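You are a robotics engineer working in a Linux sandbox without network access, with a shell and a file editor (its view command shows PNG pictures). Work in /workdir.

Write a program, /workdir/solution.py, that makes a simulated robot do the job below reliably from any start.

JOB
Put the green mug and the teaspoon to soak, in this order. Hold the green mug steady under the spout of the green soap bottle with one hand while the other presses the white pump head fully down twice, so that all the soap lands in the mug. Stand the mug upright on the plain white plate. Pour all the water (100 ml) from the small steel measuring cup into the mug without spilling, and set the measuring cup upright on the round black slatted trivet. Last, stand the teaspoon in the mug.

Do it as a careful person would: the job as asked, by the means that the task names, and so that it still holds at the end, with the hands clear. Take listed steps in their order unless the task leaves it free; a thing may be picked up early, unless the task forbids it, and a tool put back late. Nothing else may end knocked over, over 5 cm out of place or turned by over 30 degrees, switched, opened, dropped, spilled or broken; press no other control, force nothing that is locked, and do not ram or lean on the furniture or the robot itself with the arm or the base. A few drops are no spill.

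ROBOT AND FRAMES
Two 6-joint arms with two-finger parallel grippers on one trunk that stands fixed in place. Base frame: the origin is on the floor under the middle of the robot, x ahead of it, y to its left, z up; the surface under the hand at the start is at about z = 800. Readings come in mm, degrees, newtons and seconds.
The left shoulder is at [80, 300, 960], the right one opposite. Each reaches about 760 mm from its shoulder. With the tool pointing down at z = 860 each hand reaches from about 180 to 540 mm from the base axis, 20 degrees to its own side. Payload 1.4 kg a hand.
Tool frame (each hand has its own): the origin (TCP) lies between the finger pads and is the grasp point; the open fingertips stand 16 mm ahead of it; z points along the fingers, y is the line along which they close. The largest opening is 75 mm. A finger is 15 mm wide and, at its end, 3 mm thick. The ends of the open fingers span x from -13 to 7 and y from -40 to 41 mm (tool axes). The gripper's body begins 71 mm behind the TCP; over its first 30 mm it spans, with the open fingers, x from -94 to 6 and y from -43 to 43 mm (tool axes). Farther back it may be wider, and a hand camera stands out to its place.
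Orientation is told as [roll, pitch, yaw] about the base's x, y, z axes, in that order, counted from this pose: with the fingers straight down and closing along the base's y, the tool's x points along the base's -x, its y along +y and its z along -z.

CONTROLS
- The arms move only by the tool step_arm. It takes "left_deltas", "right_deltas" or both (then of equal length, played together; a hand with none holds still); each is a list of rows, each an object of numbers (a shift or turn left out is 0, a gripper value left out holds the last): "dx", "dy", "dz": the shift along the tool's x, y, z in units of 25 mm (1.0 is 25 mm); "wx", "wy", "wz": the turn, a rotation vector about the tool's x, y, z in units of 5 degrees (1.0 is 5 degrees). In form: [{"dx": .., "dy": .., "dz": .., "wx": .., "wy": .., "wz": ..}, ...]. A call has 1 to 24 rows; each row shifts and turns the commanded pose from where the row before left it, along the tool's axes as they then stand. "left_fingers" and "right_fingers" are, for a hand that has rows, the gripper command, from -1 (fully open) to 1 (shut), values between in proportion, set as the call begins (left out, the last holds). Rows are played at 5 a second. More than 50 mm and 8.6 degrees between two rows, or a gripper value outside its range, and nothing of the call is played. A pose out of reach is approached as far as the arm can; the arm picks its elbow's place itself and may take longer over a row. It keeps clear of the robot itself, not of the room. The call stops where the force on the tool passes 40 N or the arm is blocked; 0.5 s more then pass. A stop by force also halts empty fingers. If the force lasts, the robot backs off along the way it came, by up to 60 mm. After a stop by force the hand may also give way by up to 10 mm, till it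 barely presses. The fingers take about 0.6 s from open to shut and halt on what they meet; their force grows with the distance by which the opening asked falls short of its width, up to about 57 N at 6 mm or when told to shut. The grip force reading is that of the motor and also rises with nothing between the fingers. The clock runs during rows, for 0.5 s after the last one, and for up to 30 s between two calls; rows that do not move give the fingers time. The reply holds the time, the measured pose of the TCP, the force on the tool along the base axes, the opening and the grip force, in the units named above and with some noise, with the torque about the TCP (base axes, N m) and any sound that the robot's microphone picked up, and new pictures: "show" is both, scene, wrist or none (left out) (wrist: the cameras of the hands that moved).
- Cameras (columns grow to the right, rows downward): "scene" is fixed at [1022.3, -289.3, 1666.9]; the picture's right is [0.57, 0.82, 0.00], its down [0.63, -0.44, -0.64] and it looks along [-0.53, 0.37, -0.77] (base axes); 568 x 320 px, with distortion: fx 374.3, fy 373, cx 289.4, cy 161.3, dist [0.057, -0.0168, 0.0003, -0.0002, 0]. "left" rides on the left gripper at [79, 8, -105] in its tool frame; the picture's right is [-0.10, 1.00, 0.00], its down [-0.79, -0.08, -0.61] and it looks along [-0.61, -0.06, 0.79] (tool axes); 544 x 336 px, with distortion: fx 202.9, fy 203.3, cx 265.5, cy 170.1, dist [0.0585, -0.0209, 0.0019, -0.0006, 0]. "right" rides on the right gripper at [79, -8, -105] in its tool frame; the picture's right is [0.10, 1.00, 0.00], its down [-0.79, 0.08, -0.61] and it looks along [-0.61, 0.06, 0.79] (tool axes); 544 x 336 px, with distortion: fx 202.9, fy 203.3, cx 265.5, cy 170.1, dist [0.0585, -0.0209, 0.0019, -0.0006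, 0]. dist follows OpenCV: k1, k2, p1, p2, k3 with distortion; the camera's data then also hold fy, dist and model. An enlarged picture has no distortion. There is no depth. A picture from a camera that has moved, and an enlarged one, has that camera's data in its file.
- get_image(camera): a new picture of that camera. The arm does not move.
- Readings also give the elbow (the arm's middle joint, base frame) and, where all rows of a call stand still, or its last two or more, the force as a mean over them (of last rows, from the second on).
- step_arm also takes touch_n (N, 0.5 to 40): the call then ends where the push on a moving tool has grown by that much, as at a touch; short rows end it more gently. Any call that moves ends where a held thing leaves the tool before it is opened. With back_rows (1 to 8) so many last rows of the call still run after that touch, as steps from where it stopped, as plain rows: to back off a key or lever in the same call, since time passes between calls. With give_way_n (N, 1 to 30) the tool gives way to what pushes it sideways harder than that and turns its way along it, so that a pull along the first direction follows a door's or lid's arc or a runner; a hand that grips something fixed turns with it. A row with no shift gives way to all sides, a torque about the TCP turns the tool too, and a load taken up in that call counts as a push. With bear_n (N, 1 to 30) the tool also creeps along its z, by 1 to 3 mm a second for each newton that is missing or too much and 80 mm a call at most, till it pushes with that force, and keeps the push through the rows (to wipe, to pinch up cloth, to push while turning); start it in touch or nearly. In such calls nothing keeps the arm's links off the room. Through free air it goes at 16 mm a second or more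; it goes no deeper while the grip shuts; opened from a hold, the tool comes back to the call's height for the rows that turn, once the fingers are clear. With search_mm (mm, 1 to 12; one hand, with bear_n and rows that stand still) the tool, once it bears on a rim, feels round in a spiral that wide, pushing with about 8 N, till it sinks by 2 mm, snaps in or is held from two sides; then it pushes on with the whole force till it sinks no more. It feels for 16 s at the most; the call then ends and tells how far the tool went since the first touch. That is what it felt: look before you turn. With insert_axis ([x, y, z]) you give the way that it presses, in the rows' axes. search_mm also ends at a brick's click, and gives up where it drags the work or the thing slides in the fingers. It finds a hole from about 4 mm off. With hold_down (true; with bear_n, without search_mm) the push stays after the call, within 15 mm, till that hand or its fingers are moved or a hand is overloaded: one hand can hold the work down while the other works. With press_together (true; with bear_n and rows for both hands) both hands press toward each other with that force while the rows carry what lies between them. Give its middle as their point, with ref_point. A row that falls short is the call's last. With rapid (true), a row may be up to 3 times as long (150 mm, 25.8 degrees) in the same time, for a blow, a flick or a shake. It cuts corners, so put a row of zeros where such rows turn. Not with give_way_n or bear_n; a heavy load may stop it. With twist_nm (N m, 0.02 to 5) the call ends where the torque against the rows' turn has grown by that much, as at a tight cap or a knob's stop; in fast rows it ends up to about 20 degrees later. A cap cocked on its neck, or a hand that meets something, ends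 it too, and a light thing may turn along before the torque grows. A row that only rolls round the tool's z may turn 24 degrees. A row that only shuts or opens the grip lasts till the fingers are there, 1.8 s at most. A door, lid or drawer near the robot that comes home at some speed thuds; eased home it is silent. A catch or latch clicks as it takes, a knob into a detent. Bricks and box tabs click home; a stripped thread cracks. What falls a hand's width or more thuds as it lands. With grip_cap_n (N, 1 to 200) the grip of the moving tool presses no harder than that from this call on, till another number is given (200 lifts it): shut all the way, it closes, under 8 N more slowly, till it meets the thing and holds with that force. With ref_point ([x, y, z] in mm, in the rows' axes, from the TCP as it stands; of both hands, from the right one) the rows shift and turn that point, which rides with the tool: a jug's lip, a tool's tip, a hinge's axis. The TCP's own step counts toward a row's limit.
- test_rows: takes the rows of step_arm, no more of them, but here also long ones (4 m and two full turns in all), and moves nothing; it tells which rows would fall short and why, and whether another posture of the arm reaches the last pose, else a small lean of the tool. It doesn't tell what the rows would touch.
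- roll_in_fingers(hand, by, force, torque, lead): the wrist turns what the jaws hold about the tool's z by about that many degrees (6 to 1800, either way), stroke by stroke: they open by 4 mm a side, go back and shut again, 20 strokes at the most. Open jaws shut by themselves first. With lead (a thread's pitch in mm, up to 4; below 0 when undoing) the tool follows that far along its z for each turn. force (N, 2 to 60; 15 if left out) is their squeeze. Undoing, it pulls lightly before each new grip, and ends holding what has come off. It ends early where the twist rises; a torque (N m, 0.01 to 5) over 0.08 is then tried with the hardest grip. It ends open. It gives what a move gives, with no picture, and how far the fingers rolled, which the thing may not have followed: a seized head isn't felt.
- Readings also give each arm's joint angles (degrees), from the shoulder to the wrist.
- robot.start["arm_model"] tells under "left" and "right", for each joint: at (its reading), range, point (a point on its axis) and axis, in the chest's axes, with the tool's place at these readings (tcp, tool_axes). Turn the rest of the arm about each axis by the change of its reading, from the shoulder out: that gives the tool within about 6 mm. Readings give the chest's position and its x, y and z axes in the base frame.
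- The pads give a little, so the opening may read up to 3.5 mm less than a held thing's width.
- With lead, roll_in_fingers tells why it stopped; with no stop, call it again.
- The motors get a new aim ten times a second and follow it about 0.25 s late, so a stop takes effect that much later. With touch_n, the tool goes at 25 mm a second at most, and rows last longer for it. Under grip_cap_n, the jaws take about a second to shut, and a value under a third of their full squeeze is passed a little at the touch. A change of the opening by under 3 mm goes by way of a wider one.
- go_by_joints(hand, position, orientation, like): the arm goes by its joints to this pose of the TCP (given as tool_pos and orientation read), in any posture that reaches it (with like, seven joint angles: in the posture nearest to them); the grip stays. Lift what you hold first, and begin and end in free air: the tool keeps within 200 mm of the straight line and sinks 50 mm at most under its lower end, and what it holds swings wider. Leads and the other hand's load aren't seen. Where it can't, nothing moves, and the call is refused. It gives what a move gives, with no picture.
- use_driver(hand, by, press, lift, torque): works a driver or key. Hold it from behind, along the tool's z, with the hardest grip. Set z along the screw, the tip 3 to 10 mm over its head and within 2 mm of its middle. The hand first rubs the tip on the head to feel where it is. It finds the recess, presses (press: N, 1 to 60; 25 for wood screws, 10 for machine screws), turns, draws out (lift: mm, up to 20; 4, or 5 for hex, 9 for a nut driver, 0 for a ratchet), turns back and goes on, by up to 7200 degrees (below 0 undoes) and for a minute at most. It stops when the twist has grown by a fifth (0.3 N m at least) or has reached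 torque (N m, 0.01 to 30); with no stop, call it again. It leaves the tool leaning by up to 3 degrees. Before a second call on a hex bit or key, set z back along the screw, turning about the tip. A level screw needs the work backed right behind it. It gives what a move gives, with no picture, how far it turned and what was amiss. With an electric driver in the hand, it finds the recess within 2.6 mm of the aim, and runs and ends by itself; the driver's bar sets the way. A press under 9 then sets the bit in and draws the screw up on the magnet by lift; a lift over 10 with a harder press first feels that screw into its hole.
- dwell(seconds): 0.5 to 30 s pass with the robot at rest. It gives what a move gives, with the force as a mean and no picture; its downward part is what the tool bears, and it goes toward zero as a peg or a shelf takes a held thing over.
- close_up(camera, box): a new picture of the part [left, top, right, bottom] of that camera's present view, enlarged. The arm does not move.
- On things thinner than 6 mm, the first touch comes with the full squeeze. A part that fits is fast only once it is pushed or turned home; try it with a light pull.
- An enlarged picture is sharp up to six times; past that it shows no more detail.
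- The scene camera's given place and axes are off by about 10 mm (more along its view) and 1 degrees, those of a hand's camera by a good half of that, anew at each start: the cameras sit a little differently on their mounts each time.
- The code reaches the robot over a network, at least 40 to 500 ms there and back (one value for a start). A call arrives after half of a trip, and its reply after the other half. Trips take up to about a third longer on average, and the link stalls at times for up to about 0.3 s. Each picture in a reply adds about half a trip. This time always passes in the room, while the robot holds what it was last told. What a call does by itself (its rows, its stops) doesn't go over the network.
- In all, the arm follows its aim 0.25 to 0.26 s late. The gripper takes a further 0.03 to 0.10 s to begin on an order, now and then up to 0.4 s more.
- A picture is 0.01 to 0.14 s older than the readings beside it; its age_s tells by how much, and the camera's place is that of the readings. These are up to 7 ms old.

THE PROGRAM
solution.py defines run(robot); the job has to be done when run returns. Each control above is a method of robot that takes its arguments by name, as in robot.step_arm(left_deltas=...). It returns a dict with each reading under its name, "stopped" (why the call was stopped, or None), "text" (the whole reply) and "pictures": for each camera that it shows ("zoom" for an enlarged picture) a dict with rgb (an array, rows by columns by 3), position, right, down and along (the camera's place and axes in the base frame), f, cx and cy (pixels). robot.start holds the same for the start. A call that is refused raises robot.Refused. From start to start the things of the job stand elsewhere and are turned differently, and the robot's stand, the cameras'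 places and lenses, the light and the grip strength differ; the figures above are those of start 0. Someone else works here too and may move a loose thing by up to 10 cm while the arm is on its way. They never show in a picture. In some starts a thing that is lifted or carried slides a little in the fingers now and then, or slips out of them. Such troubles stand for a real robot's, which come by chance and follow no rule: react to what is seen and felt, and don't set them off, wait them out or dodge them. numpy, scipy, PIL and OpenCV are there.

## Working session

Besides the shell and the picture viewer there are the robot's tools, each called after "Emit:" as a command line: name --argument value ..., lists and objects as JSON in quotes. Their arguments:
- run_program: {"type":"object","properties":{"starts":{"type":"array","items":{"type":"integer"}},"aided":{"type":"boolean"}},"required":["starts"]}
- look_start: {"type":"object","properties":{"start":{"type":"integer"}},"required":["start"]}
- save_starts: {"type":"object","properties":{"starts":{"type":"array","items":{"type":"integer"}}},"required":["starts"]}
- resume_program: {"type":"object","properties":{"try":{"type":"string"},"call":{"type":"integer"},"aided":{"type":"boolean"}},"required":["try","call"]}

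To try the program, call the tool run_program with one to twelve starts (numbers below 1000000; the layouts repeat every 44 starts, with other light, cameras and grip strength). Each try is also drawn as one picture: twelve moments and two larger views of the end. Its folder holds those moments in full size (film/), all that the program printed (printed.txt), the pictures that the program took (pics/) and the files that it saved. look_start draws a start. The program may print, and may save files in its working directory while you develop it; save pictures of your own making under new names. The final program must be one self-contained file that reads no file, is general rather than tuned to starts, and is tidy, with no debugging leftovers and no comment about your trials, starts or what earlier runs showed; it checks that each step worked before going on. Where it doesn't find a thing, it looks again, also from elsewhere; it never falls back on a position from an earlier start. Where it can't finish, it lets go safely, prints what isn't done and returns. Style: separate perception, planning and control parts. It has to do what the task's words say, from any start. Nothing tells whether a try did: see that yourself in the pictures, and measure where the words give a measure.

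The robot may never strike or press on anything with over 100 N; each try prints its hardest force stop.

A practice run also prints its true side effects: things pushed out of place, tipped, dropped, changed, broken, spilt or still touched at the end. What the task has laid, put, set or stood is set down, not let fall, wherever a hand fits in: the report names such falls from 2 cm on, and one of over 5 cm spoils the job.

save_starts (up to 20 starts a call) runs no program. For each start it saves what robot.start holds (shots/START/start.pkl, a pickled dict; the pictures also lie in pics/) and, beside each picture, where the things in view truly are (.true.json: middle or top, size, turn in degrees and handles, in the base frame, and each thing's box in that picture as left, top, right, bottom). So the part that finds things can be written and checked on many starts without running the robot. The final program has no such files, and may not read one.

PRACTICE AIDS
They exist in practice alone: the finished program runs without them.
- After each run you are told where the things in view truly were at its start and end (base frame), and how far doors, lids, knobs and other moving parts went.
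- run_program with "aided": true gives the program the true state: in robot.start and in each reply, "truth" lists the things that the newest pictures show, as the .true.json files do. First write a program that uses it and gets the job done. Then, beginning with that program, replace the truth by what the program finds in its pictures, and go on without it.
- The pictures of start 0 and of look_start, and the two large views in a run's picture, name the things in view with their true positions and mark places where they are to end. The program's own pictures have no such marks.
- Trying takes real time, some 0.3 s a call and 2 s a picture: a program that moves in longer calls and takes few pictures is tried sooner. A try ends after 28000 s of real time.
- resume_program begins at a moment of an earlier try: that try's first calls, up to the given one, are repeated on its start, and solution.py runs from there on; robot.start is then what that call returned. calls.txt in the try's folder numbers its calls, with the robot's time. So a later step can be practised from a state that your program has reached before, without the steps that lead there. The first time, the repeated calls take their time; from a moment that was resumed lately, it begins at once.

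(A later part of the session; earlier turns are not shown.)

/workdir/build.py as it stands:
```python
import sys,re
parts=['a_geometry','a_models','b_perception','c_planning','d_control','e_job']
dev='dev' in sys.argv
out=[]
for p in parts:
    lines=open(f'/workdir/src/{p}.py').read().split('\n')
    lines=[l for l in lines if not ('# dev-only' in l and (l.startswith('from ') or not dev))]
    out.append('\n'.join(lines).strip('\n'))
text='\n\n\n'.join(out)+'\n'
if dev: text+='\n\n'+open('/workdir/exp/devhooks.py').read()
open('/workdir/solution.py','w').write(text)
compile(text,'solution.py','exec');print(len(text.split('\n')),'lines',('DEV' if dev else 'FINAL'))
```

```bash
cd /workdir && python3 build.py dev && wc -l solution.py && cat exp/devhooks.py && cat tools/lg.sh
```

```text
2384 lines DEV
2383 solution.py
# ---- dev hooks (logging only) ----
import time as _time, traceback as _tb, os as _os, pickle as _pk
np.set_printoptions(precision=1,suppress=True,linewidth=220)
_LOG=None;_BL=[];_HELD=set();_TR={};_N=[0];_CLK=[0.]
def _p(*a): print('%6.1f'%_CLK[0],*a,file=_LOG,flush=True)
_NAMES={'mug':'mug','cup':'measuring cup','spoon':'teaspoon','plate':'side plate','trivet':'trivet','bottle':'soap bottle'}
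_CEN={'mug':(19,0,47.5),'cup':(43.5,0,26),'spoon':(47,0,7),'plate':(0,0,10),'trivet':(0,0,9),'bottle':(0,0,66)}
def _err(B,name):
    t=_TR.get(_NAMES.get(name))
    if t is None or name not in B.anchor: return ''
    P=B.pose(name);e=carry(P,_CEN[name])-t['centre']
    return 'err%s y%d tilt %d/%s'%(e.round().astype(int),wrap(yaw_of(P)+180*(name=='spoon')-t['yaw']) if name in('mug','cup','spoon') else 0,lean_of(P),t.get('tilt'))
class _Proxy:
    def __init__(s,r): s._r=r;s.start=r.start;s.Refused=r.Refused;s._note(r.start)
    def _note(s,r):
        if 'clock' in r: _CLK[0]=r['clock']
        for t in r.get('truth') or ():
            o=_TR.get(t['name']);_TR[t['name']]=t
            if o and _BL and _LOG and t['name']!='soap pump':
                d=np.subtract(t['centre'],o['centre']);n={v:k for k,v in _NAMES.items()}.get(t['name'])
                if (length(d)>2.5 or abs(wrap(t.get('yaw',0)-o.get('yaw',0)))>3) and n not in _BL[0].holder and n not in _HELD: _p('MOVED',t['name'],d,wrap(t.get('yaw',0)-o.get('yaw',0)))
            if _BL: _HELD.discard({v:k for k,v in _NAMES.items()}.get(t['name']))
        if _BL: _HELD.update(_BL[0].holder)
    def __getattr__(s,k):
        f=getattr(s._r,k)
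        def g(**kw):
            r=f(**kw);s._note(r)
            if k=='step_arm':
                sd='left' if 'left_deltas' in kw else 'right'
                _p('      step',sd[0],len(kw[sd+'_deltas']),np.array(r[sd+'_tool_pos']),'w',r[sd+'_gripper_width'],'F',np.array(r[sd+'_contact_force']),r['stopped'] or '',*[l for l in r['text'].split('\n') if 'sound' in l.lower() or 'short' in l.lower() or 'heard' in l.lower()])
            return r
        return g
def _wrap(cls,name,after=None,before=None):
    f=getattr(cls,name)
    def g(self,*a,**k):
        if before: before(self,*a,**k)
        r=f(self,*a,**k)
        if after: after(self,r,*a,**k)
        return r
    setattr(cls,name,g)
def _draw(view,S):
    sc=1 if view.size[0]>700 else 1.5
    im=cv2.resize(view.rgb,None,fx=sc,fy=sc,interpolation=cv2.INTER_CUBIC);B=S.belief
    for name in B.anchor:
        eye=S._hide_others(view,name);o=Outline.of(name);px,nr,dp,fc=view.project(o,(eye@B.pose(name))[None])
        seen=view.cover[view.cells(px[0])]>dp[0]
        for p,n,f,m,s,d in zip(px[0],nr[0],fc[0],o.marks,seen,dp[0]):
            if not f or d<20 or abs(p).max()>5000: continue
            p=(p+.5)*sc-.5;t=np.array([-n[1],n[0]])*1.5*sc
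            if m[7]==0: cv2.line(im,tuple(np.int32((p-t)*16)),tuple(np.int32((p+t)*16)),(255,0,0) if s else (0,0,255),1,cv2.LINE_AA,4)
    _N[0]+=1;cv2.imwrite('v%03d.jpg'%_N[0],im[...,::-1],[cv2.IMWRITE_JPEG_QUALITY,88]);return _N[0]
_FITS={}
def _see_before(S,view,name,shifted=None,fits=None): S.last=None
def _see_after(S,r,view,name,shifted=None,fits=None):
    if shifted is None: _FITS.setdefault(name,[]).append('-' if S.last is None else '%s%.2f/%.1f/%d'%({True:'',False:'F',None:'?'}[r],S.last.fit,S.last.share,S.last.surprise))
_wrap(Sight,'see',_see_after,_see_before)
def _track_after(S,r,view,*a):
    _p('   view',_draw(view,S),view.camera,' '.join('%s:%s'%(k,','.join(v)) for k,v in _FITS.items() if set(v)!={'-'}),list(S.turn_votes) or '');_FITS.clear()
_wrap(Sight,'track_all',_track_after)
_wrap(Sight,'find',lambda S,r,view,name,*a:_p('   find',view.camera,name,r,'%.2f/%.1f'%(S.first.fit,S.first.share) if hasattr(S,'first') else '',_err(S.belief,name)))
_wrap(Sight,'choose_hold',lambda S,r,views,*a:_p('   hold',[_draw(v,S) for v in views],r,np.round(np.array(S.results)*100),_err(S.belief,'spoon')))
def _ss(S,r,view):
    _p('  spoon_stands',view.camera,r,'%.2f/%.1f'%(S.last.fit,S.last.share));_pk.dump((view.rgb,view.f,view.centre,inverse(S.belief.camera(view.camera))@S.belief.pose('mug')),open('stands%d.pkl'%_N[0],'wb'))
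_wrap(Sight,'spoon_stands',_ss)
_wrap(Scout,'check',lambda s,r,side,names:_p('  check',side,r,*['| %s %s'%(n,_err(s.belief,n)) for n in names]))
def _surv(s,r):
    _BL[:]=[s.belief]
    for n in s.belief.anchor: _p('  have',n,s.belief.pose(n)[:2,3],'%d'%yaw_of(s.belief.pose(n)),n in s.sure,_err(s.belief,n))
    for sd in SIDES: _p('  cal',sd,s.belief._part((sd,'offset'),None),s.belief._part((sd,'base'),None)[:3])
    tb=s.sight.table;cv2.imwrite('table.png',np.uint8(np.dstack([tb.inside*120,np.minimum(tb._room*2,255),(tb._clutter==0)*255]))[::-1,::-1])
_wrap(Scout,'survey',_surv)
_wrap(Scout,'look_at',before=lambda s,p,e:_p('look_at',p))
_wrap(Router,'route',lambda s,r,a,b:_p('    route',s.space.side,None if r is None else len(r),'m%d'%s.margin,'gaps',s.end_gaps,'to',b))
_wrap(Arm,'settle',lambda s,r,*a:_p('    settled',s.side,'miss %.1f W %.1f'%(s.miss(),s.weight())))
_wrap(Job,'reach_over',lambda s,r,name,st:_p('PICK',name,r[0],GRASPS[name].index(r[1]),s.planner.totals[:3],untwist(r[2]@inverse(r[1].meant))[3:]))
_wrap(Job,'bring',lambda s,r,side,st,c,*a:_p('BROUGHT',st.name,type(st).__name__,st.meets,r,'%.1f'%c[r or 0]))
_wrap(Job,'on_pump',lambda s,r,side,touch:_p('  on_pump',r,carry(s.belief.tool(side),FINGERTIP)-carry(touch,FINGERTIP),'tilt %d'%(180-lean_of(touch))))
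def _rec(s):
    _p('RECOVER',_N[0]);_pk.dump((s.belief.__dict__,s.sight.table.__dict__),open('belief%d.pkl'%_N[0],'wb'))
_wrap(Job,'recover',before=_rec)
_oi=Trouble.__init__
def _ti(self,*a): _p('TROUBLE',*a);_oi(self,*a)
Trouble.__init__=_ti
_run=run
def run(robot):
    global _LOG
    cv2.setNumThreads(1);_LOG=open('log.txt','w');t0=_time.process_time()
    try: _run(_Proxy(robot))
    except Exception: _tb.print_exc(file=_LOG);print('CRASH',_tb.format_exc()[-400:])
    _p('cpu',_time.process_time()-t0);_LOG.close()
#!/bin/bash
# lg.sh rundir from to [s]   (s: with steps)
f=/workdir/runs/$1/log.txt
if [ -n "$4" ]; then cat $f; else grep -v "  step " $f; fi | awk -v a=$2 -v b=$3 '$1+0>=a && $1+0<=b' | sed -E 's/ +/ /g; s/(roll|jug|trivet):[^ ]* ?//g' | cut -c1-${W:-210}
```

Emit:
run_program --starts '[35,4,27,42,49,51,54,60,63,79,48,71]' --aided true

```text
start 35: the program ran to its end; ended at 128 s after 74 calls; force stops 0; side effects: stored mug is still touched; picture: runs/033_start35/film.png
truly, at the start (base frame, mm): mug middle [580.0, -216.0, 847.0], turned -132.0 degrees; soap pump middle [756.0, -93.0, 965.0], slid to -0.0 (shut 0.0, open 13.0); side plate middle [785.0, -382.0, 810.0], turned -23.0 degrees; measuring cup middle [403.0, -39.0, 826.0], turned 176.0 degrees; trivet middle [815.0, 138.0, 809.0], turned 59.0 degrees; teaspoon middle [531.0, 77.0, 807.0], turned 39.0 degrees; measuring jug middle [658.0, 304.0, 872.0], turned 95.0 degrees; soap bottle middle [764.0, -85.0, 866.0], turned 45.0 degrees
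truly, at the end (base frame, mm): mug middle [444.0, 140.0, 901.0], turned -149.0 degrees; soap pump middle [756.0, -93.0, 965.0], slid to -0.0 (shut 0.0, open 13.0); side plate middle [785.0, -382.0, 810.0], turned -23.0 degrees; measuring cup middle [403.0, -39.0, 826.0], turned 176.0 degrees; trivet middle [815.0, 138.0, 809.0], turned 59.0 degrees; teaspoon middle [531.0, 77.0, 807.0], turned 39.0 degrees; measuring jug middle [658.0, 304.0, 872.0], turned 95.0 degrees; soap bottle middle [764.0, -85.0, 866.0], turned 45.0 degrees
truly, parts that move: soap pump slides from 0 (shut) to 13 (open) mm: -0 at the start, -0 to -0 on the way, -0 at the end
soap in the mug: the mug needs another way
soap in the mug: there is no place for the mug
soap in the mug: there is no place for the mug
soap in the mug: there is no place for the mug
soap in the mug: there is no place for the mug
soap in the mug: there is no place for the mug
soap in the mug: there is no place for the mug
soap in the mug: there is no place for the mug
soap in the mug: there is no place for the mug
Giving up: there is no place for the mug
clearing the right hand: there is no place for the mug
Not done: soap in the mug, mug on the plate, water in the mug, measuring cup on the trivet, teaspoon in the mug

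start 4: the program ran to its end; ended at 759 s after 486 calls; force stops 0; side effects: none; picture: runs/033_start4/film.png
truly, at the start (base frame, mm): mug middle [561.0, -152.0, 847.0], turned -130.0 degrees; soap pump middle [756.0, -22.0, 965.0], slid to -0.0 (shut 0.0, open 13.0); side plate middle [768.0, -304.0, 810.0], turned -48.0 degrees; measuring cup middle [477.0, 1.0, 826.0], turned 152.0 degrees; trivet middle [771.0, 177.0, 809.0], turned 135.0 degrees; teaspoon middle [557.0, 140.0, 807.0], turned 11.0 degrees; measuring jug middle [658.0, 375.0, 872.0], turned 95.0 degrees
truly, at the end (base frame, mm): mug middle [750.0, -302.0, 854.0], turned -179.0 degrees; soap pump middle [756.0, -22.0, 965.0], slid to -0.0 (shut 0.0, open 13.0); side plate middle [768.0, -304.0, 810.0], turned -47.0 degrees; measuring cup middle [733.0, 188.0, 844.0], turned 166.0 degrees; trivet middle [771.0, 177.0, 809.0], turned 135.0 degrees; teaspoon middle [789.0, -303.0, 877.0], turned 178.0 degrees
truly, parts that move: soap pump slides from 0 (shut) to 13 (open) mm: -0 at the start, -0 to 2.9 on the way, -0 at the end
teaspoon in the mug: the right arm was stopped: stopped in row 8 (right hand): the held thing left the tool; the commanded pose is now the measured one
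teaspoon in the mug: the right arm was stopped: stopped in row 8 (right hand): the held thing left the tool; the commanded pose is now the measured one
All done.

start 27: the program ran to its end; ended at 568 s after 409 calls; force stops 0; side effects: none; picture: runs/033_start27/film.png
truly, at the start (base frame, mm): mug middle [591.0, -179.0, 847.0], turned -147.0 degrees; soap pump middle [756.0, -22.0, 965.0], slid to -0.0 (shut 0.0, open 13.0); side plate middle [779.0, -288.0, 810.0], turned -72.0 degrees; measuring cup middle [446.0, 45.0, 826.0], turned -148.0 degrees; trivet middle [771.0, 177.0, 809.0], turned 135.0 degrees; teaspoon middle [566.0, 192.0, 807.0], turned -157.0 degrees; measuring jug middle [658.0, 375.0, 872.0], turned 95.0 degrees
truly, at the end (base frame, mm): mug middle [761.0, -288.0, 854.0], turned 180.0 degrees; soap pump middle [756.0, -22.0, 965.0], slid to -0.0 (shut 0.0, open 13.0); side plate middle [779.0, -288.0, 810.0], turned -72.0 degrees; measuring cup middle [728.0, 168.0, 844.0], turned -166.0 degrees; trivet middle [771.0, 177.0, 809.0], turned 135.0 degrees; teaspoon middle [785.0, -265.0, 878.0], turned -82.0 degrees
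truly, parts that move: soap pump slides from 0 (shut) to 13 (open) mm: -0 at the start, -0 to 1.5 on the way, -0 at the end
All done.

start 42: the program ran to its end; ended at 391 s after 228 calls; force stops 0; side effects: stored mug is still touched; picture: runs/033_start42/film.png
truly, at the start (base frame, mm): mug middle [634.0, -109.0, 847.0], turned 50.0 degrees; soap pump middle [756.0, -22.0, 965.0], slid to -0.0 (shut 0.0, open 13.0); side plate middle [783.0, -306.0, 810.0], turned -39.0 degrees; measuring cup middle [599.0, 17.0, 826.0], turned -139.0 degrees; trivet middle [771.0, 177.0, 809.0], turned 135.0 degrees; teaspoon middle [472.0, 223.0, 807.0], turned 128.0 degrees; measuring jug middle [658.0, 375.0, 872.0], turned 95.0 degrees
truly, at the end (base frame, mm): mug middle [763.0, -310.0, 910.0], turned 179.0 degrees; soap pump middle [756.0, -22.0, 965.0], slid to -0.0 (shut 0.0, open 13.0); side plate middle [783.0, -306.0, 810.0], turned -39.0 degrees; measuring cup middle [599.0, 17.0, 826.0], turned -139.0 degrees; trivet middle [771.0, 177.0, 809.0], turned 135.0 degrees; teaspoon middle [472.0, 223.0, 807.0], turned 128.0 degrees; kitchen roll middle [933.0, -481.0, 915.0], turned 135.0 degrees; soap bottle middle [764.0, -14.0, 866.0], turned 45.0 degrees; plastic cup middle [1058.0, -36.0, 841.0], turned 110.0 degrees; small tray middle [1019.0, -5.0, 810.0], turned 135.0 degrees
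truly, parts that move: soap pump slides from 0 (shut) to 13 (open) mm: -0 at the start, -0 to 3.3 on the way, -0 at the end
mug on the plate: the mug needs another way
mug on the plate: there is no place for the mug
mug on the plate: there is no place for the mug
mug on the plate: there is no place for the mug
mug on the plate: there is no place for the mug
mug on the plate: there is no place for the mug
mug on the plate: there is no place for the mug
mug on the plate: there is no place for the mug
mug on the plate: there is no place for the mug
Giving up: there is no place for the mug
clearing the right hand: there is no place for the mug
Not done: mug on the plate, water in the mug, measuring cup on the trivet, teaspoon in the mug

start 49: the program ran to its end; ended at 171 s after 78 calls; force stops 0; side effects: none; picture: runs/033_start49/film.png
truly, at the start (base frame, mm): mug middle [468.0, -238.0, 847.0], turned -114.0 degrees; soap pump middle [569.0, -300.0, 965.0], slid to -0.0 (shut 0.0, open 13.0); side plate middle [383.0, -484.0, 810.0], turned -137.0 degrees; measuring cup middle [386.0, -48.0, 826.0], turned -103.0 degrees; trivet middle [775.0, -182.0, 809.0], turned 176.0 degrees; teaspoon middle [583.0, -67.0, 807.0], turned -81.0 degrees; soap bottle middle [580.0, -300.0, 866.0], turned 0.0 degrees; small tray middle [767.0, -474.0, 810.0], turned 90.0 degrees; plastic cup middle [773.0, -524.0, 841.0], turned 65.0 degrees
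truly, at the end (base frame, mm): mug middle [468.0, -238.0, 847.0], turned -114.0 degrees; soap pump middle [569.0, -300.0, 965.0], slid to -0.0 (shut 0.0, open 13.0); side plate middle [383.0, -484.0, 810.0], turned -137.0 degrees; measuring cup middle [386.0, -48.0, 826.0], turned -103.0 degrees; trivet middle [775.0, -182.0, 809.0], turned 176.0 degrees; teaspoon middle [583.0, -67.0, 807.0], turned -81.0 degrees; kitchen roll middle [370.0, -750.0, 915.0], turned 90.0 degrees
truly, parts that move: soap pump slides from 0 (shut) to 13 (open) mm: -0 at the start, -0 to -0 on the way, -0 at the end
soap in the mug: no hand gets at the mug
soap in the mug: no hand gets at the mug
soap in the mug: no hand gets at the mug
soap in the mug: no hand gets at the mug
soap in the mug: no hand gets at the mug
soap in the mug: no hand gets at the mug
soap in the mug: no hand gets at the mug
soap in the mug: no hand gets at the mug
soap in the mug: no hand gets at the mug
Giving up: no hand gets at the mug
Not done: soap in the mug, mug on the plate, water in the mug, measuring cup on the trivet, teaspoon in the mug

start 51: the program ran to its end; ended at 644 s after 364 calls; force stops 0; side effects: none; picture: runs/033_start51/film.png
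truly, at the start (base frame, mm): mug middle [475.0, 58.0, 847.0], turned -54.0 degrees; soap pump middle [619.0, 50.0, 965.0], slid to -0.0 (shut 0.0, open 13.0); side plate middle [540.0, -150.0, 810.0], turned 90.0 degrees; measuring cup middle [434.0, 233.0, 826.0], turned -33.0 degrees; trivet middle [770.0, 180.0, 809.0], turned 90.0 degrees; teaspoon middle [624.0, 196.0, 807.0], turned 94.0 degrees; kitchen roll middle [420.0, -400.0, 915.0], turned 90.0 degrees; frying pan middle [786.0, -366.0, 840.0], turned 109.0 degrees; plastic cup middle [823.0, -174.0, 841.0], turned 65.0 degrees; soap bottle middle [630.0, 50.0, 866.0], turned 0.0 degrees; small tray middle [817.0, -124.0, 810.0], turned 90.0 degrees; skimmer middle [450.0, -700.0, 809.0], turned 90.0 degrees; tongs middle [585.0, -705.0, 815.0], turned 90.0 degrees; measuring jug middle [830.0, 400.0, 872.0], turned 50.0 degrees
truly, at the end (base frame, mm): mug middle [558.0, -149.0, 854.0], turned 1.0 degrees; soap pump middle [619.0, 50.0, 965.0], slid to -0.0 (shut 0.0, open 13.0); side plate middle [540.0, -150.0, 810.0], turned 90.0 degrees; measuring cup middle [702.0, 215.0, 844.0], turned 135.0 degrees; trivet middle [770.0, 180.0, 809.0], turned 90.0 degrees; teaspoon middle [553.0, -166.0, 877.0], turned 136.0 degrees; kitchen roll middle [420.0, -400.0, 915.0], turned 90.0 degrees
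truly, parts that move: soap pump slides from 0 (shut) to 13 (open) mm: -0 at the start, -0 to 3.4 on the way, -0 at the end; thermometer button slides from 0 (shut) to 2 (open) mm: -0 at the start, -0 to -0 on the way, -0 at the end
All done.

start 54: the program ran to its end; ended at 551 s after 344 calls; force stops 0; side effects: none; picture: runs/033_start54/film.png
truly, at the start (base frame, mm): mug middle [433.0, -21.0, 847.0], turned 18.0 degrees; soap pump middle [569.0, 0.0, 965.0], slid to -0.0 (shut 0.0, open 13.0); side plate middle [417.0, -253.0, 810.0], turned -100.0 degrees; measuring cup middle [454.0, 211.0, 826.0], turned -21.0 degrees; trivet middle [763.0, 102.0, 809.0], turned 174.0 degrees; teaspoon middle [591.0, 394.0, 807.0], turned 104.0 degrees; kitchen roll middle [370.0, -450.0, 915.0], turned 90.0 degrees; soap bottle middle [580.0, 0.0, 866.0], turned 0.0 degrees; plastic cup middle [773.0, -224.0, 841.0], turned 65.0 degrees; measuring jug middle [780.0, 350.0, 872.0], turned 50.0 degrees; small tray middle [767.0, -174.0, 810.0], turned 90.0 degrees; frying pan middle [736.0, -416.0, 840.0], turned 109.0 degrees
truly, at the end (base frame, mm): mug middle [437.0, -251.0, 854.0], turned 1.0 degrees; soap pump middle [569.0, 0.0, 965.0], slid to -0.0 (shut 0.0, open 13.0); side plate middle [417.0, -253.0, 810.0], turned -100.0 degrees; measuring cup middle [703.0, 116.0, 844.0], turned 165.0 degrees; trivet middle [763.0, 102.0, 809.0], turned 174.0 degrees; teaspoon middle [406.0, -266.0, 876.0], turned 52.0 degrees; kitchen roll middle [370.0, -450.0, 915.0], turned 90.0 degrees
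truly, parts that move: soap pump slides from 0 (shut) to 13 (open) mm: -0 at the start, -0 to 3.6 on the way, -0 at the end; thermometer button slides from 0 (shut) to 2 (open) mm: -0 at the start, -0 to -0 on the way, -0 at the end
All done.

start 60: the program ran to its end; ended at 451 s after 222 calls; force stops 0; side effects: measuring cup is still touched; picture: runs/033_start60/film.png
truly, at the start (base frame, mm): mug middle [376.0, -184.0, 847.0], turned 5.0 degrees; soap pump middle [519.0, -250.0, 965.0], slid to -0.0 (shut 0.0, open 13.0); side plate middle [350.0, -442.0, 810.0], turned 30.0 degrees; measuring cup middle [429.0, 11.0, 826.0], turned -84.0 degrees; trivet middle [752.0, -148.0, 809.0], turned 5.0 degrees; teaspoon middle [604.0, -104.0, 807.0], turned 71.0 degrees; soap bottle middle [530.0, -250.0, 866.0], turned 0.0 degrees; small tray middle [717.0, -424.0, 810.0], turned 90.0 degrees; plastic cup middle [723.0, -474.0, 841.0], turned 65.0 degrees; measuring jug middle [730.0, 100.0, 872.0], turned 50.0 degrees; kitchen roll middle [320.0, -700.0, 915.0], turned 90.0 degrees
truly, at the end (base frame, mm): mug middle [367.0, -439.0, 854.0], turned 15.0 degrees; soap pump middle [519.0, -250.0, 965.0], slid to -0.0 (shut 0.0, open 13.0); side plate middle [350.0, -442.0, 810.0], turned 30.0 degrees; measuring cup middle [287.0, -484.0, 955.0], turned -170.0 degrees; trivet middle [752.0, -148.0, 809.0], turned 5.0 degrees; teaspoon middle [604.0, -104.0, 807.0], turned 71.0 degrees; kitchen roll middle [320.0, -700.0, 915.0], turned 90.0 degrees; soap bottle middle [530.0, -250.0, 866.0], turned 0.0 degrees
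truly, parts that move: soap pump slides from 0 (shut) to 13 (open) mm: -0 at the start, -0 to 2.9 on the way, -0 at the end
measuring cup on the trivet: there is no place for the cup
measuring cup on the trivet: there is no place for the cup
measuring cup on the trivet: there is no place for the cup
measuring cup on the trivet: there is no place for the cup
measuring cup on the trivet: there is no place for the cup
measuring cup on the trivet: there is no place for the cup
measuring cup on the trivet: there is no place for the cup
measuring cup on the trivet: there is no place for the cup
measuring cup on the trivet: there is no place for the cup
Giving up: there is no place for the cup
clearing the right hand: there is no place for the cup
Not done: measuring cup on the trivet, teaspoon in the mug

start 63: the program ran to its end; ended at 711 s after 384 calls; force stops 0; side effects: none; picture: runs/033_start63/film.png
truly, at the start (base frame, mm): mug middle [442.0, 68.0, 847.0], turned 90.0 degrees; soap pump middle [519.0, 50.0, 965.0], slid to -0.0 (shut 0.0, open 13.0); side plate middle [353.0, -168.0, 810.0], turned 152.0 degrees; measuring cup middle [342.0, 229.0, 826.0], turned -61.0 degrees; trivet middle [746.0, 191.0, 809.0], turned -179.0 degrees; teaspoon middle [535.0, 185.0, 807.0], turned 80.0 degrees; kitchen roll middle [320.0, -400.0, 915.0], turned 90.0 degrees; soap bottle middle [530.0, 50.0, 866.0], turned 0.0 degrees; frying pan middle [686.0, -366.0, 840.0], turned 109.0 degrees; measuring jug middle [730.0, 400.0, 872.0], turned 50.0 degrees; plastic cup middle [723.0, -174.0, 841.0], turned 65.0 degrees; small tray middle [717.0, -124.0, 810.0], turned 90.0 degrees; skimmer middle [350.0, -700.0, 809.0], turned 90.0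 degrees; tongs middle [485.0, -705.0, 815.0], turned 90.0 degrees
truly, at the end (base frame, mm): mug middle [356.0, -179.0, 854.0], turned 3.0 degrees; soap pump middle [519.0, 50.0, 965.0], slid to -0.0 (shut 0.0, open 13.0); side plate middle [353.0, -168.0, 810.0], turned 152.0 degrees; measuring cup middle [706.0, 217.0, 844.0], turned 147.0 degrees; trivet middle [746.0, 191.0, 809.0], turned -179.0 degrees; teaspoon middle [355.0, -196.0, 877.0], turned 131.0 degrees; kitchen roll middle [320.0, -400.0, 915.0], turned 90.0 degrees; skimmer middle [350.0, -700.0, 809.0], turned 90.0 degrees
truly, parts that move: soap pump slides from 0 (shut) to 13 (open) mm: -0 at the start, -0 to 4 on the way, -0 at the end; thermometer button slides from 0 (shut) to 2 (open) mm: -0 at the start, -0 to -0 on the way, -0 at the end
All done.

start 79: the program ran to its end; ended at 294 s after 180 calls; force stops 0; side effects: stored mug is still touched; picture: runs/033_start79/film.png
truly, at the start (base frame, mm): mug middle [580.0, -216.0, 847.0], turned -132.0 degrees; soap pump middle [756.0, -93.0, 965.0], slid to -0.0 (shut 0.0, open 13.0); side plate middle [785.0, -382.0, 810.0], turned -23.0 degrees; measuring cup middle [403.0, -39.0, 826.0], turned 176.0 degrees; trivet middle [815.0, 138.0, 809.0], turned 59.0 degrees; teaspoon middle [531.0, 77.0, 807.0], turned 39.0 degrees; measuring jug middle [658.0, 304.0, 872.0], turned 95.0 degrees; soap bottle middle [764.0, -85.0, 866.0], turned 45.0 degrees
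truly, at the end (base frame, mm): mug middle [678.0, -136.0, 877.0], turned 129.0 degrees; soap pump middle [756.0, -93.0, 965.0], slid to -0.0 (shut 0.0, open 13.0); side plate middle [785.0, -382.0, 810.0], turned -23.0 degrees; measuring cup middle [403.0, -39.0, 826.0], turned 176.0 degrees; trivet middle [815.0, 138.0, 809.0], turned 59.0 degrees; teaspoon middle [531.0, 77.0, 807.0], turned 39.0 degrees; soap bottle middle [764.0, -85.0, 866.0], turned 45.0 degrees; small tray middle [1019.0, -76.0, 810.0], turned 135.0 degrees; measuring jug middle [658.0, 304.0, 872.0], turned 95.0 degrees; plastic cup middle [1058.0, -106.0, 841.0], turned 110.0 degrees
truly, parts that move: soap pump slides from 0 (shut) to 13 (open) mm: -0 at the start, -0 to 3.4 on the way, -0 at the end
mug on the plate: there is no place for the mug
mug on the plate: there is no place for the mug
mug on the plate: there is no place for the mug
mug on the plate: there is no place for the mug
mug on the plate: there is no place for the mug
mug on the plate: there is no place for the mug
mug on the plate: there is no place for the mug
mug on the plate: there is no place for the mug
mug on the plate: there is no place for the mug
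Giving up: there is no place for the mug
clearing the left hand: there is no place for the mug
Not done: mug on the plate, water in the mug, measuring cup on the trivet, teaspoon in the mug

start 48: the program ran to its end; ended at 567 s after 403 calls; force stops 0; side effects: none; picture: runs/033_start48/film.png
truly, at the start (base frame, mm): mug middle [561.0, -152.0, 847.0], turned -130.0 degrees; soap pump middle [756.0, -22.0, 965.0], slid to -0.0 (shut 0.0, open 13.0); side plate middle [768.0, -304.0, 810.0], turned -48.0 degrees; measuring cup middle [477.0, 1.0, 826.0], turned 152.0 degrees; trivet middle [771.0, 177.0, 809.0], turned 135.0 degrees; teaspoon middle [557.0, 140.0, 807.0], turned 11.0 degrees; measuring jug middle [658.0, 375.0, 872.0], turned 95.0 degrees
truly, at the end (base frame, mm): mug middle [750.0, -305.0, 854.0], turned -179.0 degrees; soap pump middle [756.0, -22.0, 965.0], slid to -0.0 (shut 0.0, open 13.0); side plate middle [768.0, -304.0, 810.0], turned -48.0 degrees; measuring cup middle [734.0, 185.0, 844.0], turned 166.0 degrees; trivet middle [771.0, 177.0, 809.0], turned 135.0 degrees; teaspoon middle [789.0, -305.0, 877.0], turned -178.0 degrees
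truly, parts that move: soap pump slides from 0 (shut) to 13 (open) mm: -0 at the start, -0 to 3.2 on the way, -0 at the end
All done.

start 71: the program ran to its end; ended at 227 s after 145 calls; force stops 0; side effects: stored mug is still touched; picture: runs/033_start71/film.png
truly, at the start (base frame, mm): mug middle [591.0, -179.0, 847.0], turned -147.0 degrees; soap pump middle [756.0, -22.0, 965.0], slid to -0.0 (shut 0.0, open 13.0); side plate middle [779.0, -288.0, 810.0], turned -72.0 degrees; measuring cup middle [446.0, 45.0, 826.0], turned -148.0 degrees; trivet middle [771.0, 177.0, 809.0], turned 135.0 degrees; teaspoon middle [566.0, 192.0, 807.0], turned -157.0 degrees; measuring jug middle [658.0, 375.0, 872.0], turned 95.0 degrees
truly, at the end (base frame, mm): mug middle [750.0, -288.0, 906.0], turned 180.0 degrees; soap pump middle [756.0, -22.0, 965.0], slid to -0.0 (shut 0.0, open 13.0); side plate middle [779.0, -288.0, 810.0], turned -72.0 degrees; measuring cup middle [446.0, 45.0, 826.0], turned -148.0 degrees; trivet middle [771.0, 177.0, 809.0], turned 135.0 degrees; teaspoon middle [566.0, 192.0, 807.0], turned -157.0 degrees; soap bottle middle [764.0, -14.0, 866.0], turned 45.0 degrees; kitchen roll middle [933.0, -481.0, 915.0], turned 135.0 degrees; plastic cup middle [1058.0, -36.0, 841.0], turned 110.0 degrees; small tray middle [1019.0, -5.0, 810.0], turned 135.0 degrees
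truly, parts that move: soap pump slides from 0 (shut) to 13 (open) mm: -0 at the start, -0 to 3.5 on the way, -0 at the end
mug on the plate: the mug needs another way
mug on the plate: there is no place for the mug
mug on the plate: there is no place for the mug
mug on the plate: there is no place for the mug
mug on the plate: there is no place for the mug
mug on the plate: there is no place for the mug
mug on the plate: there is no place for the mug
mug on the plate: there is no place for the mug
mug on the plate: there is no place for the mug
Giving up: there is no place for the mug
clearing the right hand: there is no place for the mug
Not done: mug on the plate, water in the mug, measuring cup on the trivet, teaspoon in the mug
```

```bash
cd /workdir && W=170 tools/lg.sh 033_start35 60 130 | head -60; echo; W=170 tools/lg.sh 033_start71 205 230 | head -30;  echo; W=170 tools/lg.sh 033_start79 280 330 | head -30
```

```text
 63.5 route right 1 m26 gaps [60. 38.6] to [-18.2 -17.7 94.1 79.6 -0.7 -1.6]
 66.9 view 7 right bottle:0.54/1.0/2 plate:0.35/0.5/10 mug:0.77/1.0/6 cup:0.77/0.8/8 spoon:0.67/0.5/0 ['mug']
 66.9 find right roll False 0.20/1.0 
 66.9 route right 1 m26 gaps [34.1 34.2] to [ 4.8 -19.7 95.3 80.4 2.1 4.8]
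 71.9 view 8 right plate:0.70/0.7/11 mug:0.73/0.6/0 cup:0.72/1.0/0 ['mug']
 71.9 find right roll False 0.35/1.0 
 71.9 route right 1 m26 gaps [32.1 32. ] to [ 35.9 -14.8 92.1 78.7 1.7 3.7]
 76.8 view 9 right bottle:0.55/1.0/1 plate:0.63/0.8/1 mug:0.68/1.0/0,0.68/1.0/0 cup:0.72/1.0/0 
 76.8 find right roll False 0.41/1.0 
 76.8 route right 1 m26 gaps [32.4 60. ] to [-39. -33.7 100.5 68.2 2.9 2.9]
 82.5 have bottle [767.1 -80.9] -133 True err[3 4 0] y0 tilt 0/0
 82.5 have trivet [814.7 141.4] 0 True err[0 3 0] y0 tilt 0/0
 82.5 have plate [ 789.6 -380.2] 0 True err[5 2 0] y0 tilt 0/0
 82.5 have mug [ 596.7 -201.5] -132 True err[4 0 1] y0 tilt 0/0
 82.5 have jug [660.4 293.7] 0 True 
 82.5 have cup [447.7 -40.1] 177 True err[1 1 0] y1 tilt 0/0
 82.5 have spoon [568.7 108.7] -139 True err[2 1 0] y1 tilt 0/0
 82.5 cal left [0.2 0.1 0. 0.6 2.6 2. ] [ 2.8 -1.1 2.2]
 82.5 cal right [-0.5 -0.2 0.1 4.5 1.3 -2.2] [21. -1.7 -1. ]
 87.0 route right 1 m26 gaps [60. 21.8] to [-1. 25.2 94.6 22.5 31.4 41.8]
 91.8 view 10 right bottle:0.43/0.7/0 plate:0.61/1.0/4 mug:0.76/1.0/2 cup:0.81/0.7/1 spoon:0.43/0.8/0 
 91.8 view 11 scene bottle:0.70/0.8/0 plate:0.88/0.6/0 mug:0.68/0.9/0 cup:0.83/1.0/0 spoon:0.64/0.8/0 
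 91.8 check right {'mug': True} | mug err[3 1 1] y0 tilt 0/0
 94.8 PICK mug right 1 [21.4 21.4 21.7] [-0. 0. -0.]
 96.0 view 12 right bottle:?0.30/0.3/0 plate:0.56/0.5/2 mug:0.73/0.9/0 cup:0.75/0.8/0 spoon:?0.37/0.9/0 
 96.0 view 13 scene bottle:0.70/0.8/0 plate:0.91/0.6/0 mug:0.66/0.9/0 cup:0.83/1.0/0 spoon:0.67/0.9/0 
 96.0 check right {'mug': True} | mug err[3 1 1] y0 tilt 0/0
 98.4 settled right miss 0.3 W 0.2
 99.6 view 14 right bottle:?0.28/0.3/1 plate:0.51/0.4/1 mug:0.75/0.9/0 cup:0.75/0.8/0 spoon:0.46/0.9/0 
 99.6 view 15 scene bottle:0.69/0.8/0 plate:0.92/0.6/0 mug:0.66/0.9/0 cup:0.83/1.0/0 spoon:0.66/0.8/0 
 99.6 check right {'mug': True} | mug err[3 0 1] y0 tilt 0/0
 102.4 settled right miss 0.6 W 0.2
 103.5 view 16 right plate:?0.48/0.4/0 mug:?0.33/0.7/1 cup:0.55/0.8/0 spoon:?0.38/0.9/1 
 103.5 view 17 scene bottle:0.71/0.8/0 plate:0.91/0.6/0 mug:0.66/0.9/0 cup:0.84/1.0/0 spoon:0.70/0.9/0 
 103.5 check right {'mug': None} | mug err[3 0 1] y0 tilt 0/0
 105.5 settled right miss 0.3 W 0.1
 113.2 view 18 right plate:0.53/0.4/3 mug:0.46/0.7/5 cup:0.74/0.8/0 spoon:0.44/0.9/0 
 113.2 view 19 scene bottle:0.69/0.6/0 plate:0.89/0.6/0 mug:F0.66/0.9/25,0.75/0.8/5 cup:0.84/1.0/0 spoon:0.64/0.7/0 
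 113.2 check right {'mug': True} | mug err[ 1 -2 -3] y0 tilt 24/25
 113.2 route right 2 m26 gaps [13.5 50. ] to [ 59. 26.4 112.5 -31.3 -27.1 -8.9]
 126.3 BROUGHT mug Station () 91 23.6
 127.4 view 20 right bottle:0.63/0.4/4 mug:0.62/0.8/1 spoon:0.59/0.6/3 
 127.4 view 21 scene mug:0.85/1.0/2 cup:0.82/1.0/0 spoon:0.72/1.0/0 
 127.4 check right {'mug': True} | mug err[1 2 0] y0 tilt 1/2
 127.4 TROUBLE the mug needs another way
 127.4 RECOVER 21
 127.4 BROUGHT mug SoapStation () None inf
 127.4 BROUGHT mug Station () None inf
 127.4 BROUGHT mug Station () None inf
 127.4 TROUBLE there is no place for the mug
 127.4 RECOVER 21
 127.4 BROUGHT mug SoapStation () None inf
 127.4 BROUGHT mug Station () None inf
 127.4 BROUGHT mug Station () None inf
 127.4 TROUBLE there is no place for the mug
 127.4 RECOVER 21
 127.4 BROUGHT mug SoapStation () None inf
 127.4 BROUGHT mug Station () None inf
 127.4 BROUGHT mug Station () None inf
 127.4 TROUBLE there is no place for the mug

 213.7 settled right miss 0.5 W 3.0
 213.7 route right 2 m26 gaps [22.5 36.3] to [ 1.8 46. 78.3 -13.9 -2.2 0.3]
 219.9 view 38 right plate:?0.44/0.3/0,?0.47/0.3/0 mug:?0.39/0.8/3,0.77/0.8/6 
 219.9 view 39 scene bottle:0.72/0.4/0 plate:0.69/0.9/1 mug:0.80/0.8/2 
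 219.9 check right {'plate': None} | plate err[5 3 0] y0 tilt 0/0
 222.9 BROUGHT mug Station ('plate',) 12 1.2
 224.1 view 40 right plate:0.76/0.4/1 mug:0.65/0.8/1 
 224.1 view 41 scene bottle:0.77/0.6/0 plate:0.66/0.8/0 mug:0.81/0.8/2 
 224.1 check right {'mug': True, 'plate': True} | mug err[ 2 4 -2] y0 tilt 15/17 | plate err[5 3 0] y0 tilt 0/0
 224.1 TROUBLE the mug needs another way
 224.1 RECOVER 41
 226.9 BROUGHT mug Station ('plate',) None inf
 226.9 BROUGHT mug Station () None inf
 226.9 BROUGHT mug Station () None inf
 226.9 TROUBLE there is no place for the mug
 226.9 RECOVER 41
 226.9 BROUGHT mug Station ('plate',) None inf
 226.9 BROUGHT mug Station () None inf
 226.9 BROUGHT mug Station () None inf
 226.9 TROUBLE there is no place for the mug
 226.9 RECOVER 41
 226.9 BROUGHT mug Station ('plate',) None inf
 226.9 BROUGHT mug Station () None inf
 226.9 BROUGHT mug Station () None inf
 226.9 TROUBLE there is no place for the mug
 226.9 RECOVER 41
 226.9 BROUGHT mug Station ('plate',) None inf
 226.9 BROUGHT mug Station () None inf
 226.9 BROUGHT mug Station () None inf
 226.9 TROUBLE there is no place for the mug

 283.7 route right 1 m26 gaps [11.3 60. ] to [-39. -33.7 100.5 68.2 2.9 2.9]
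 290.8 settled left miss 1.3 W 3.4
 290.8 BROUGHT mug Station ('plate',) None inf
 290.8 BROUGHT mug Station () None inf
 290.8 BROUGHT mug Station () None inf
 290.8 TROUBLE there is no place for the mug
 290.8 RECOVER 52
 294.1 BROUGHT mug Station ('plate',) None inf
 294.1 BROUGHT mug Station () None inf
 294.1 BROUGHT mug Station () None inf
 294.1 TROUBLE there is no place for the mug
 294.1 RECOVER 52
 294.1 BROUGHT mug Station ('plate',) None inf
 294.1 BROUGHT mug Station () None inf
 294.1 BROUGHT mug Station () None inf
 294.1 TROUBLE there is no place for the mug
 294.1 RECOVER 52
 294.1 BROUGHT mug Station ('plate',) None inf
 294.1 BROUGHT mug Station () None inf
 294.1 BROUGHT mug Station () None inf
 294.1 TROUBLE there is no place for the mug
 294.1 RECOVER 52
 294.1 BROUGHT mug Station ('plate',) None inf
 294.1 BROUGHT mug Station () None inf
 294.1 BROUGHT mug Station () None inf
 294.1 TROUBLE there is no place for the mug
 294.1 RECOVER 52
 294.1 BROUGHT mug Station ('plate',) None inf
 294.1 BROUGHT mug Station () None inf
 294.1 BROUGHT mug Station () None inf
```

```bash
cd /workdir && cat exp/replay.py; W=170 tools/lg.sh 033_start60 420 460 | head -30; echo; W=170 tools/lg.sh 033_start49 50 100 | head -50
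```

```text
from ptest import *
from c_planning import *
import pickle,glob
def load(run,n):
    b,t=pickle.load(open(f'/workdir/runs/{run}/belief{n}.pkl','rb'))
    B=Belief.__new__(Belief);B.__dict__.update(b);T=Table();T.__dict__.update(t);return B,T,Planner(B,T)
 420.0 view 63 right bottle:0.63/1.0/1 plate:?0.15/0.4/1,?0.19/0.4/0 mug:0.76/0.8/0 cup:?0.38/0.7/8,?0.48/0.7/3 
 420.0 view 64 scene plate:0.76/0.8/0 mug:0.76/1.0/0 cup:0.84/0.8/3 
 420.0 check right {'cup': None, 'mug': True} | cup err[7 6 8] y0 tilt 21/22 | mug err[0 0 0] y0 tilt 0/0
 425.3 settled right miss 0.7 W 1.7
 434.9 view 65 right cup:0.46/0.6/4 
 447.6 BROUGHT cup Station ('trivet',) None inf
 447.6 BROUGHT cup Station () None inf
 447.6 BROUGHT cup Station () None inf
 447.6 TROUBLE there is no place for the cup
 447.6 RECOVER 65
 450.5 BROUGHT cup Station ('trivet',) None inf
 450.5 BROUGHT cup Station () None inf
 450.5 BROUGHT cup Station () None inf
 450.5 TROUBLE there is no place for the cup
 450.5 RECOVER 65
 450.5 BROUGHT cup Station ('trivet',) None inf
 450.5 BROUGHT cup Station () None inf
 450.5 BROUGHT cup Station () None inf
 450.5 TROUBLE there is no place for the cup
 450.5 RECOVER 65
 450.5 BROUGHT cup Station ('trivet',) None inf
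 450.5 BROUGHT cup Station () None inf
 450.5 BROUGHT cup Station () None inf
 450.5 TROUBLE there is no place for the cup
 450.5 RECOVER 65
 450.5 BROUGHT cup Station ('trivet',) None inf
 450.5 BROUGHT cup Station () None inf
 450.5 BROUGHT cup Station () None inf
 450.5 TROUBLE there is no place for the cup
 450.5 RECOVER 65

 50.0 view 4 left bottle:0.59/1.0/1,-,- plate:0.95/1.0/0,- mug:0.84/0.9/0,0.84/0.9/0,-,- cup:0.78/1.0/0,0.78/1.0/0,-,- spoon:0.85/1.0/0,0.83/0.5/0 ['bottle']
 50.0 route left 1 m26 gaps [40.9 40.9] to [ -4.8 -19.7 95.3 80.4 -2.1 -4.8]
 54.0 view 5 left bottle:0.70/0.8/0,0.70/0.8/0 plate:?0.69/0.3/2 mug:0.79/1.0/0 cup:0.86/1.0/0 
 54.0 route left 1 m26 gaps [41. 41.1] to [-35.9 -14.8 92.1 78.7 -1.7 -3.7]
 58.1 view 6 left plate:0.68/1.0/1 cup:0.80/1.0/0 
 58.1 route left 1 m26 gaps [41.6 60. ] to [ 39. -33.7 100.5 68.2 -2.9 -2.9]
 62.6 route right 1 m26 gaps [60. 38.6] to [-18.2 -17.7 94.1 79.6 -0.7 -1.6]
 66.0 view 7 right bottle:0.61/0.9/3 plate:0.67/1.0/2 mug:0.74/1.0/0 cup:?0.78/0.4/0,?0.79/0.3/0 
 66.0 route right 1 m26 gaps [37. 37.] to [ 4.8 -19.7 95.3 80.4 2.1 4.8]
 70.1 view 8 right bottle:0.71/0.5/3 plate:0.59/0.7/0 mug:0.74/1.0/0 cup:0.80/1.0/1 
 70.1 route right 1 m26 gaps [37.1 37.1] to [ 35.9 -14.8 92.1 78.7 1.7 3.7]
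 74.1 view 9 right bottle:0.64/0.9/1 mug:0.75/1.0/1 cup:0.67/1.0/0 
 74.1 route right 1 m26 gaps [37.8 60. ] to [-39. -33.7 100.5 68.2 2.9 2.9]
 78.5 have bottle [ 584.8 -302.1] -179 True err[ 5 -2 0] y0 tilt 0/0
 78.5 have trivet [ 776.9 -183.6] 0 True err[ 2 -2 0] y0 tilt 0/0
 78.5 have plate [ 386. -486.9] 0 True err[ 3 -3 0] y0 tilt 0/0
 78.5 have mug [ 479.6 -224.2] -113 True err[ 4 -4 0] y0 tilt 0/0
 78.5 have roll [ 372.1 -752.7] 0 True 
 78.5 have jug [777.9 37.6] 0 True 
 78.5 have cup [399.6 -7.9] -102 True err[ 4 -2 0] y0 tilt 0/0
 78.5 have spoon [ 595.3 -115. ] 99 True err[ 5 -2 0] y0 tilt 0/0
 78.5 cal left [-0. 0. -0. -0.1 0.3 -0.2] [2.3 0.9 2.6]
 78.5 cal right [-0.2 -0.2 0. 1.5 -1.1 -2.5] [ 7.5 -3.2 -0.9]
 78.5 TROUBLE no hand gets at the mug
 78.5 RECOVER 9
 78.5 look_at [ 479.6 -224.2 800. ]
 78.5 route right 1 m26 gaps [60. 33.8] to [ 5.5 5. 121.3 33.6 30.8 57.7]
 88.1 view 10 right bottle:?0.62/0.3/0,?0.60/0.3/0 mug:0.63/1.0/1 cup:?0.47/0.4/1 
 88.1 TROUBLE no hand gets at the mug
 88.1 RECOVER 10
 95.0 look_at [ 479.5 -224.5 800. ]
 95.0 route right 1 m26 gaps [49.6 33.8] to [ 5.3 4.9 121.2 33.7 31.3 58.1]
 97.9 view 11 right bottle:?0.59/0.3/2,?0.61/0.2/0 mug:0.61/1.0/1 cup:?0.49/0.4/1 
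 97.9 TROUBLE no hand gets at the mug
 97.9 RECOVER 11
```

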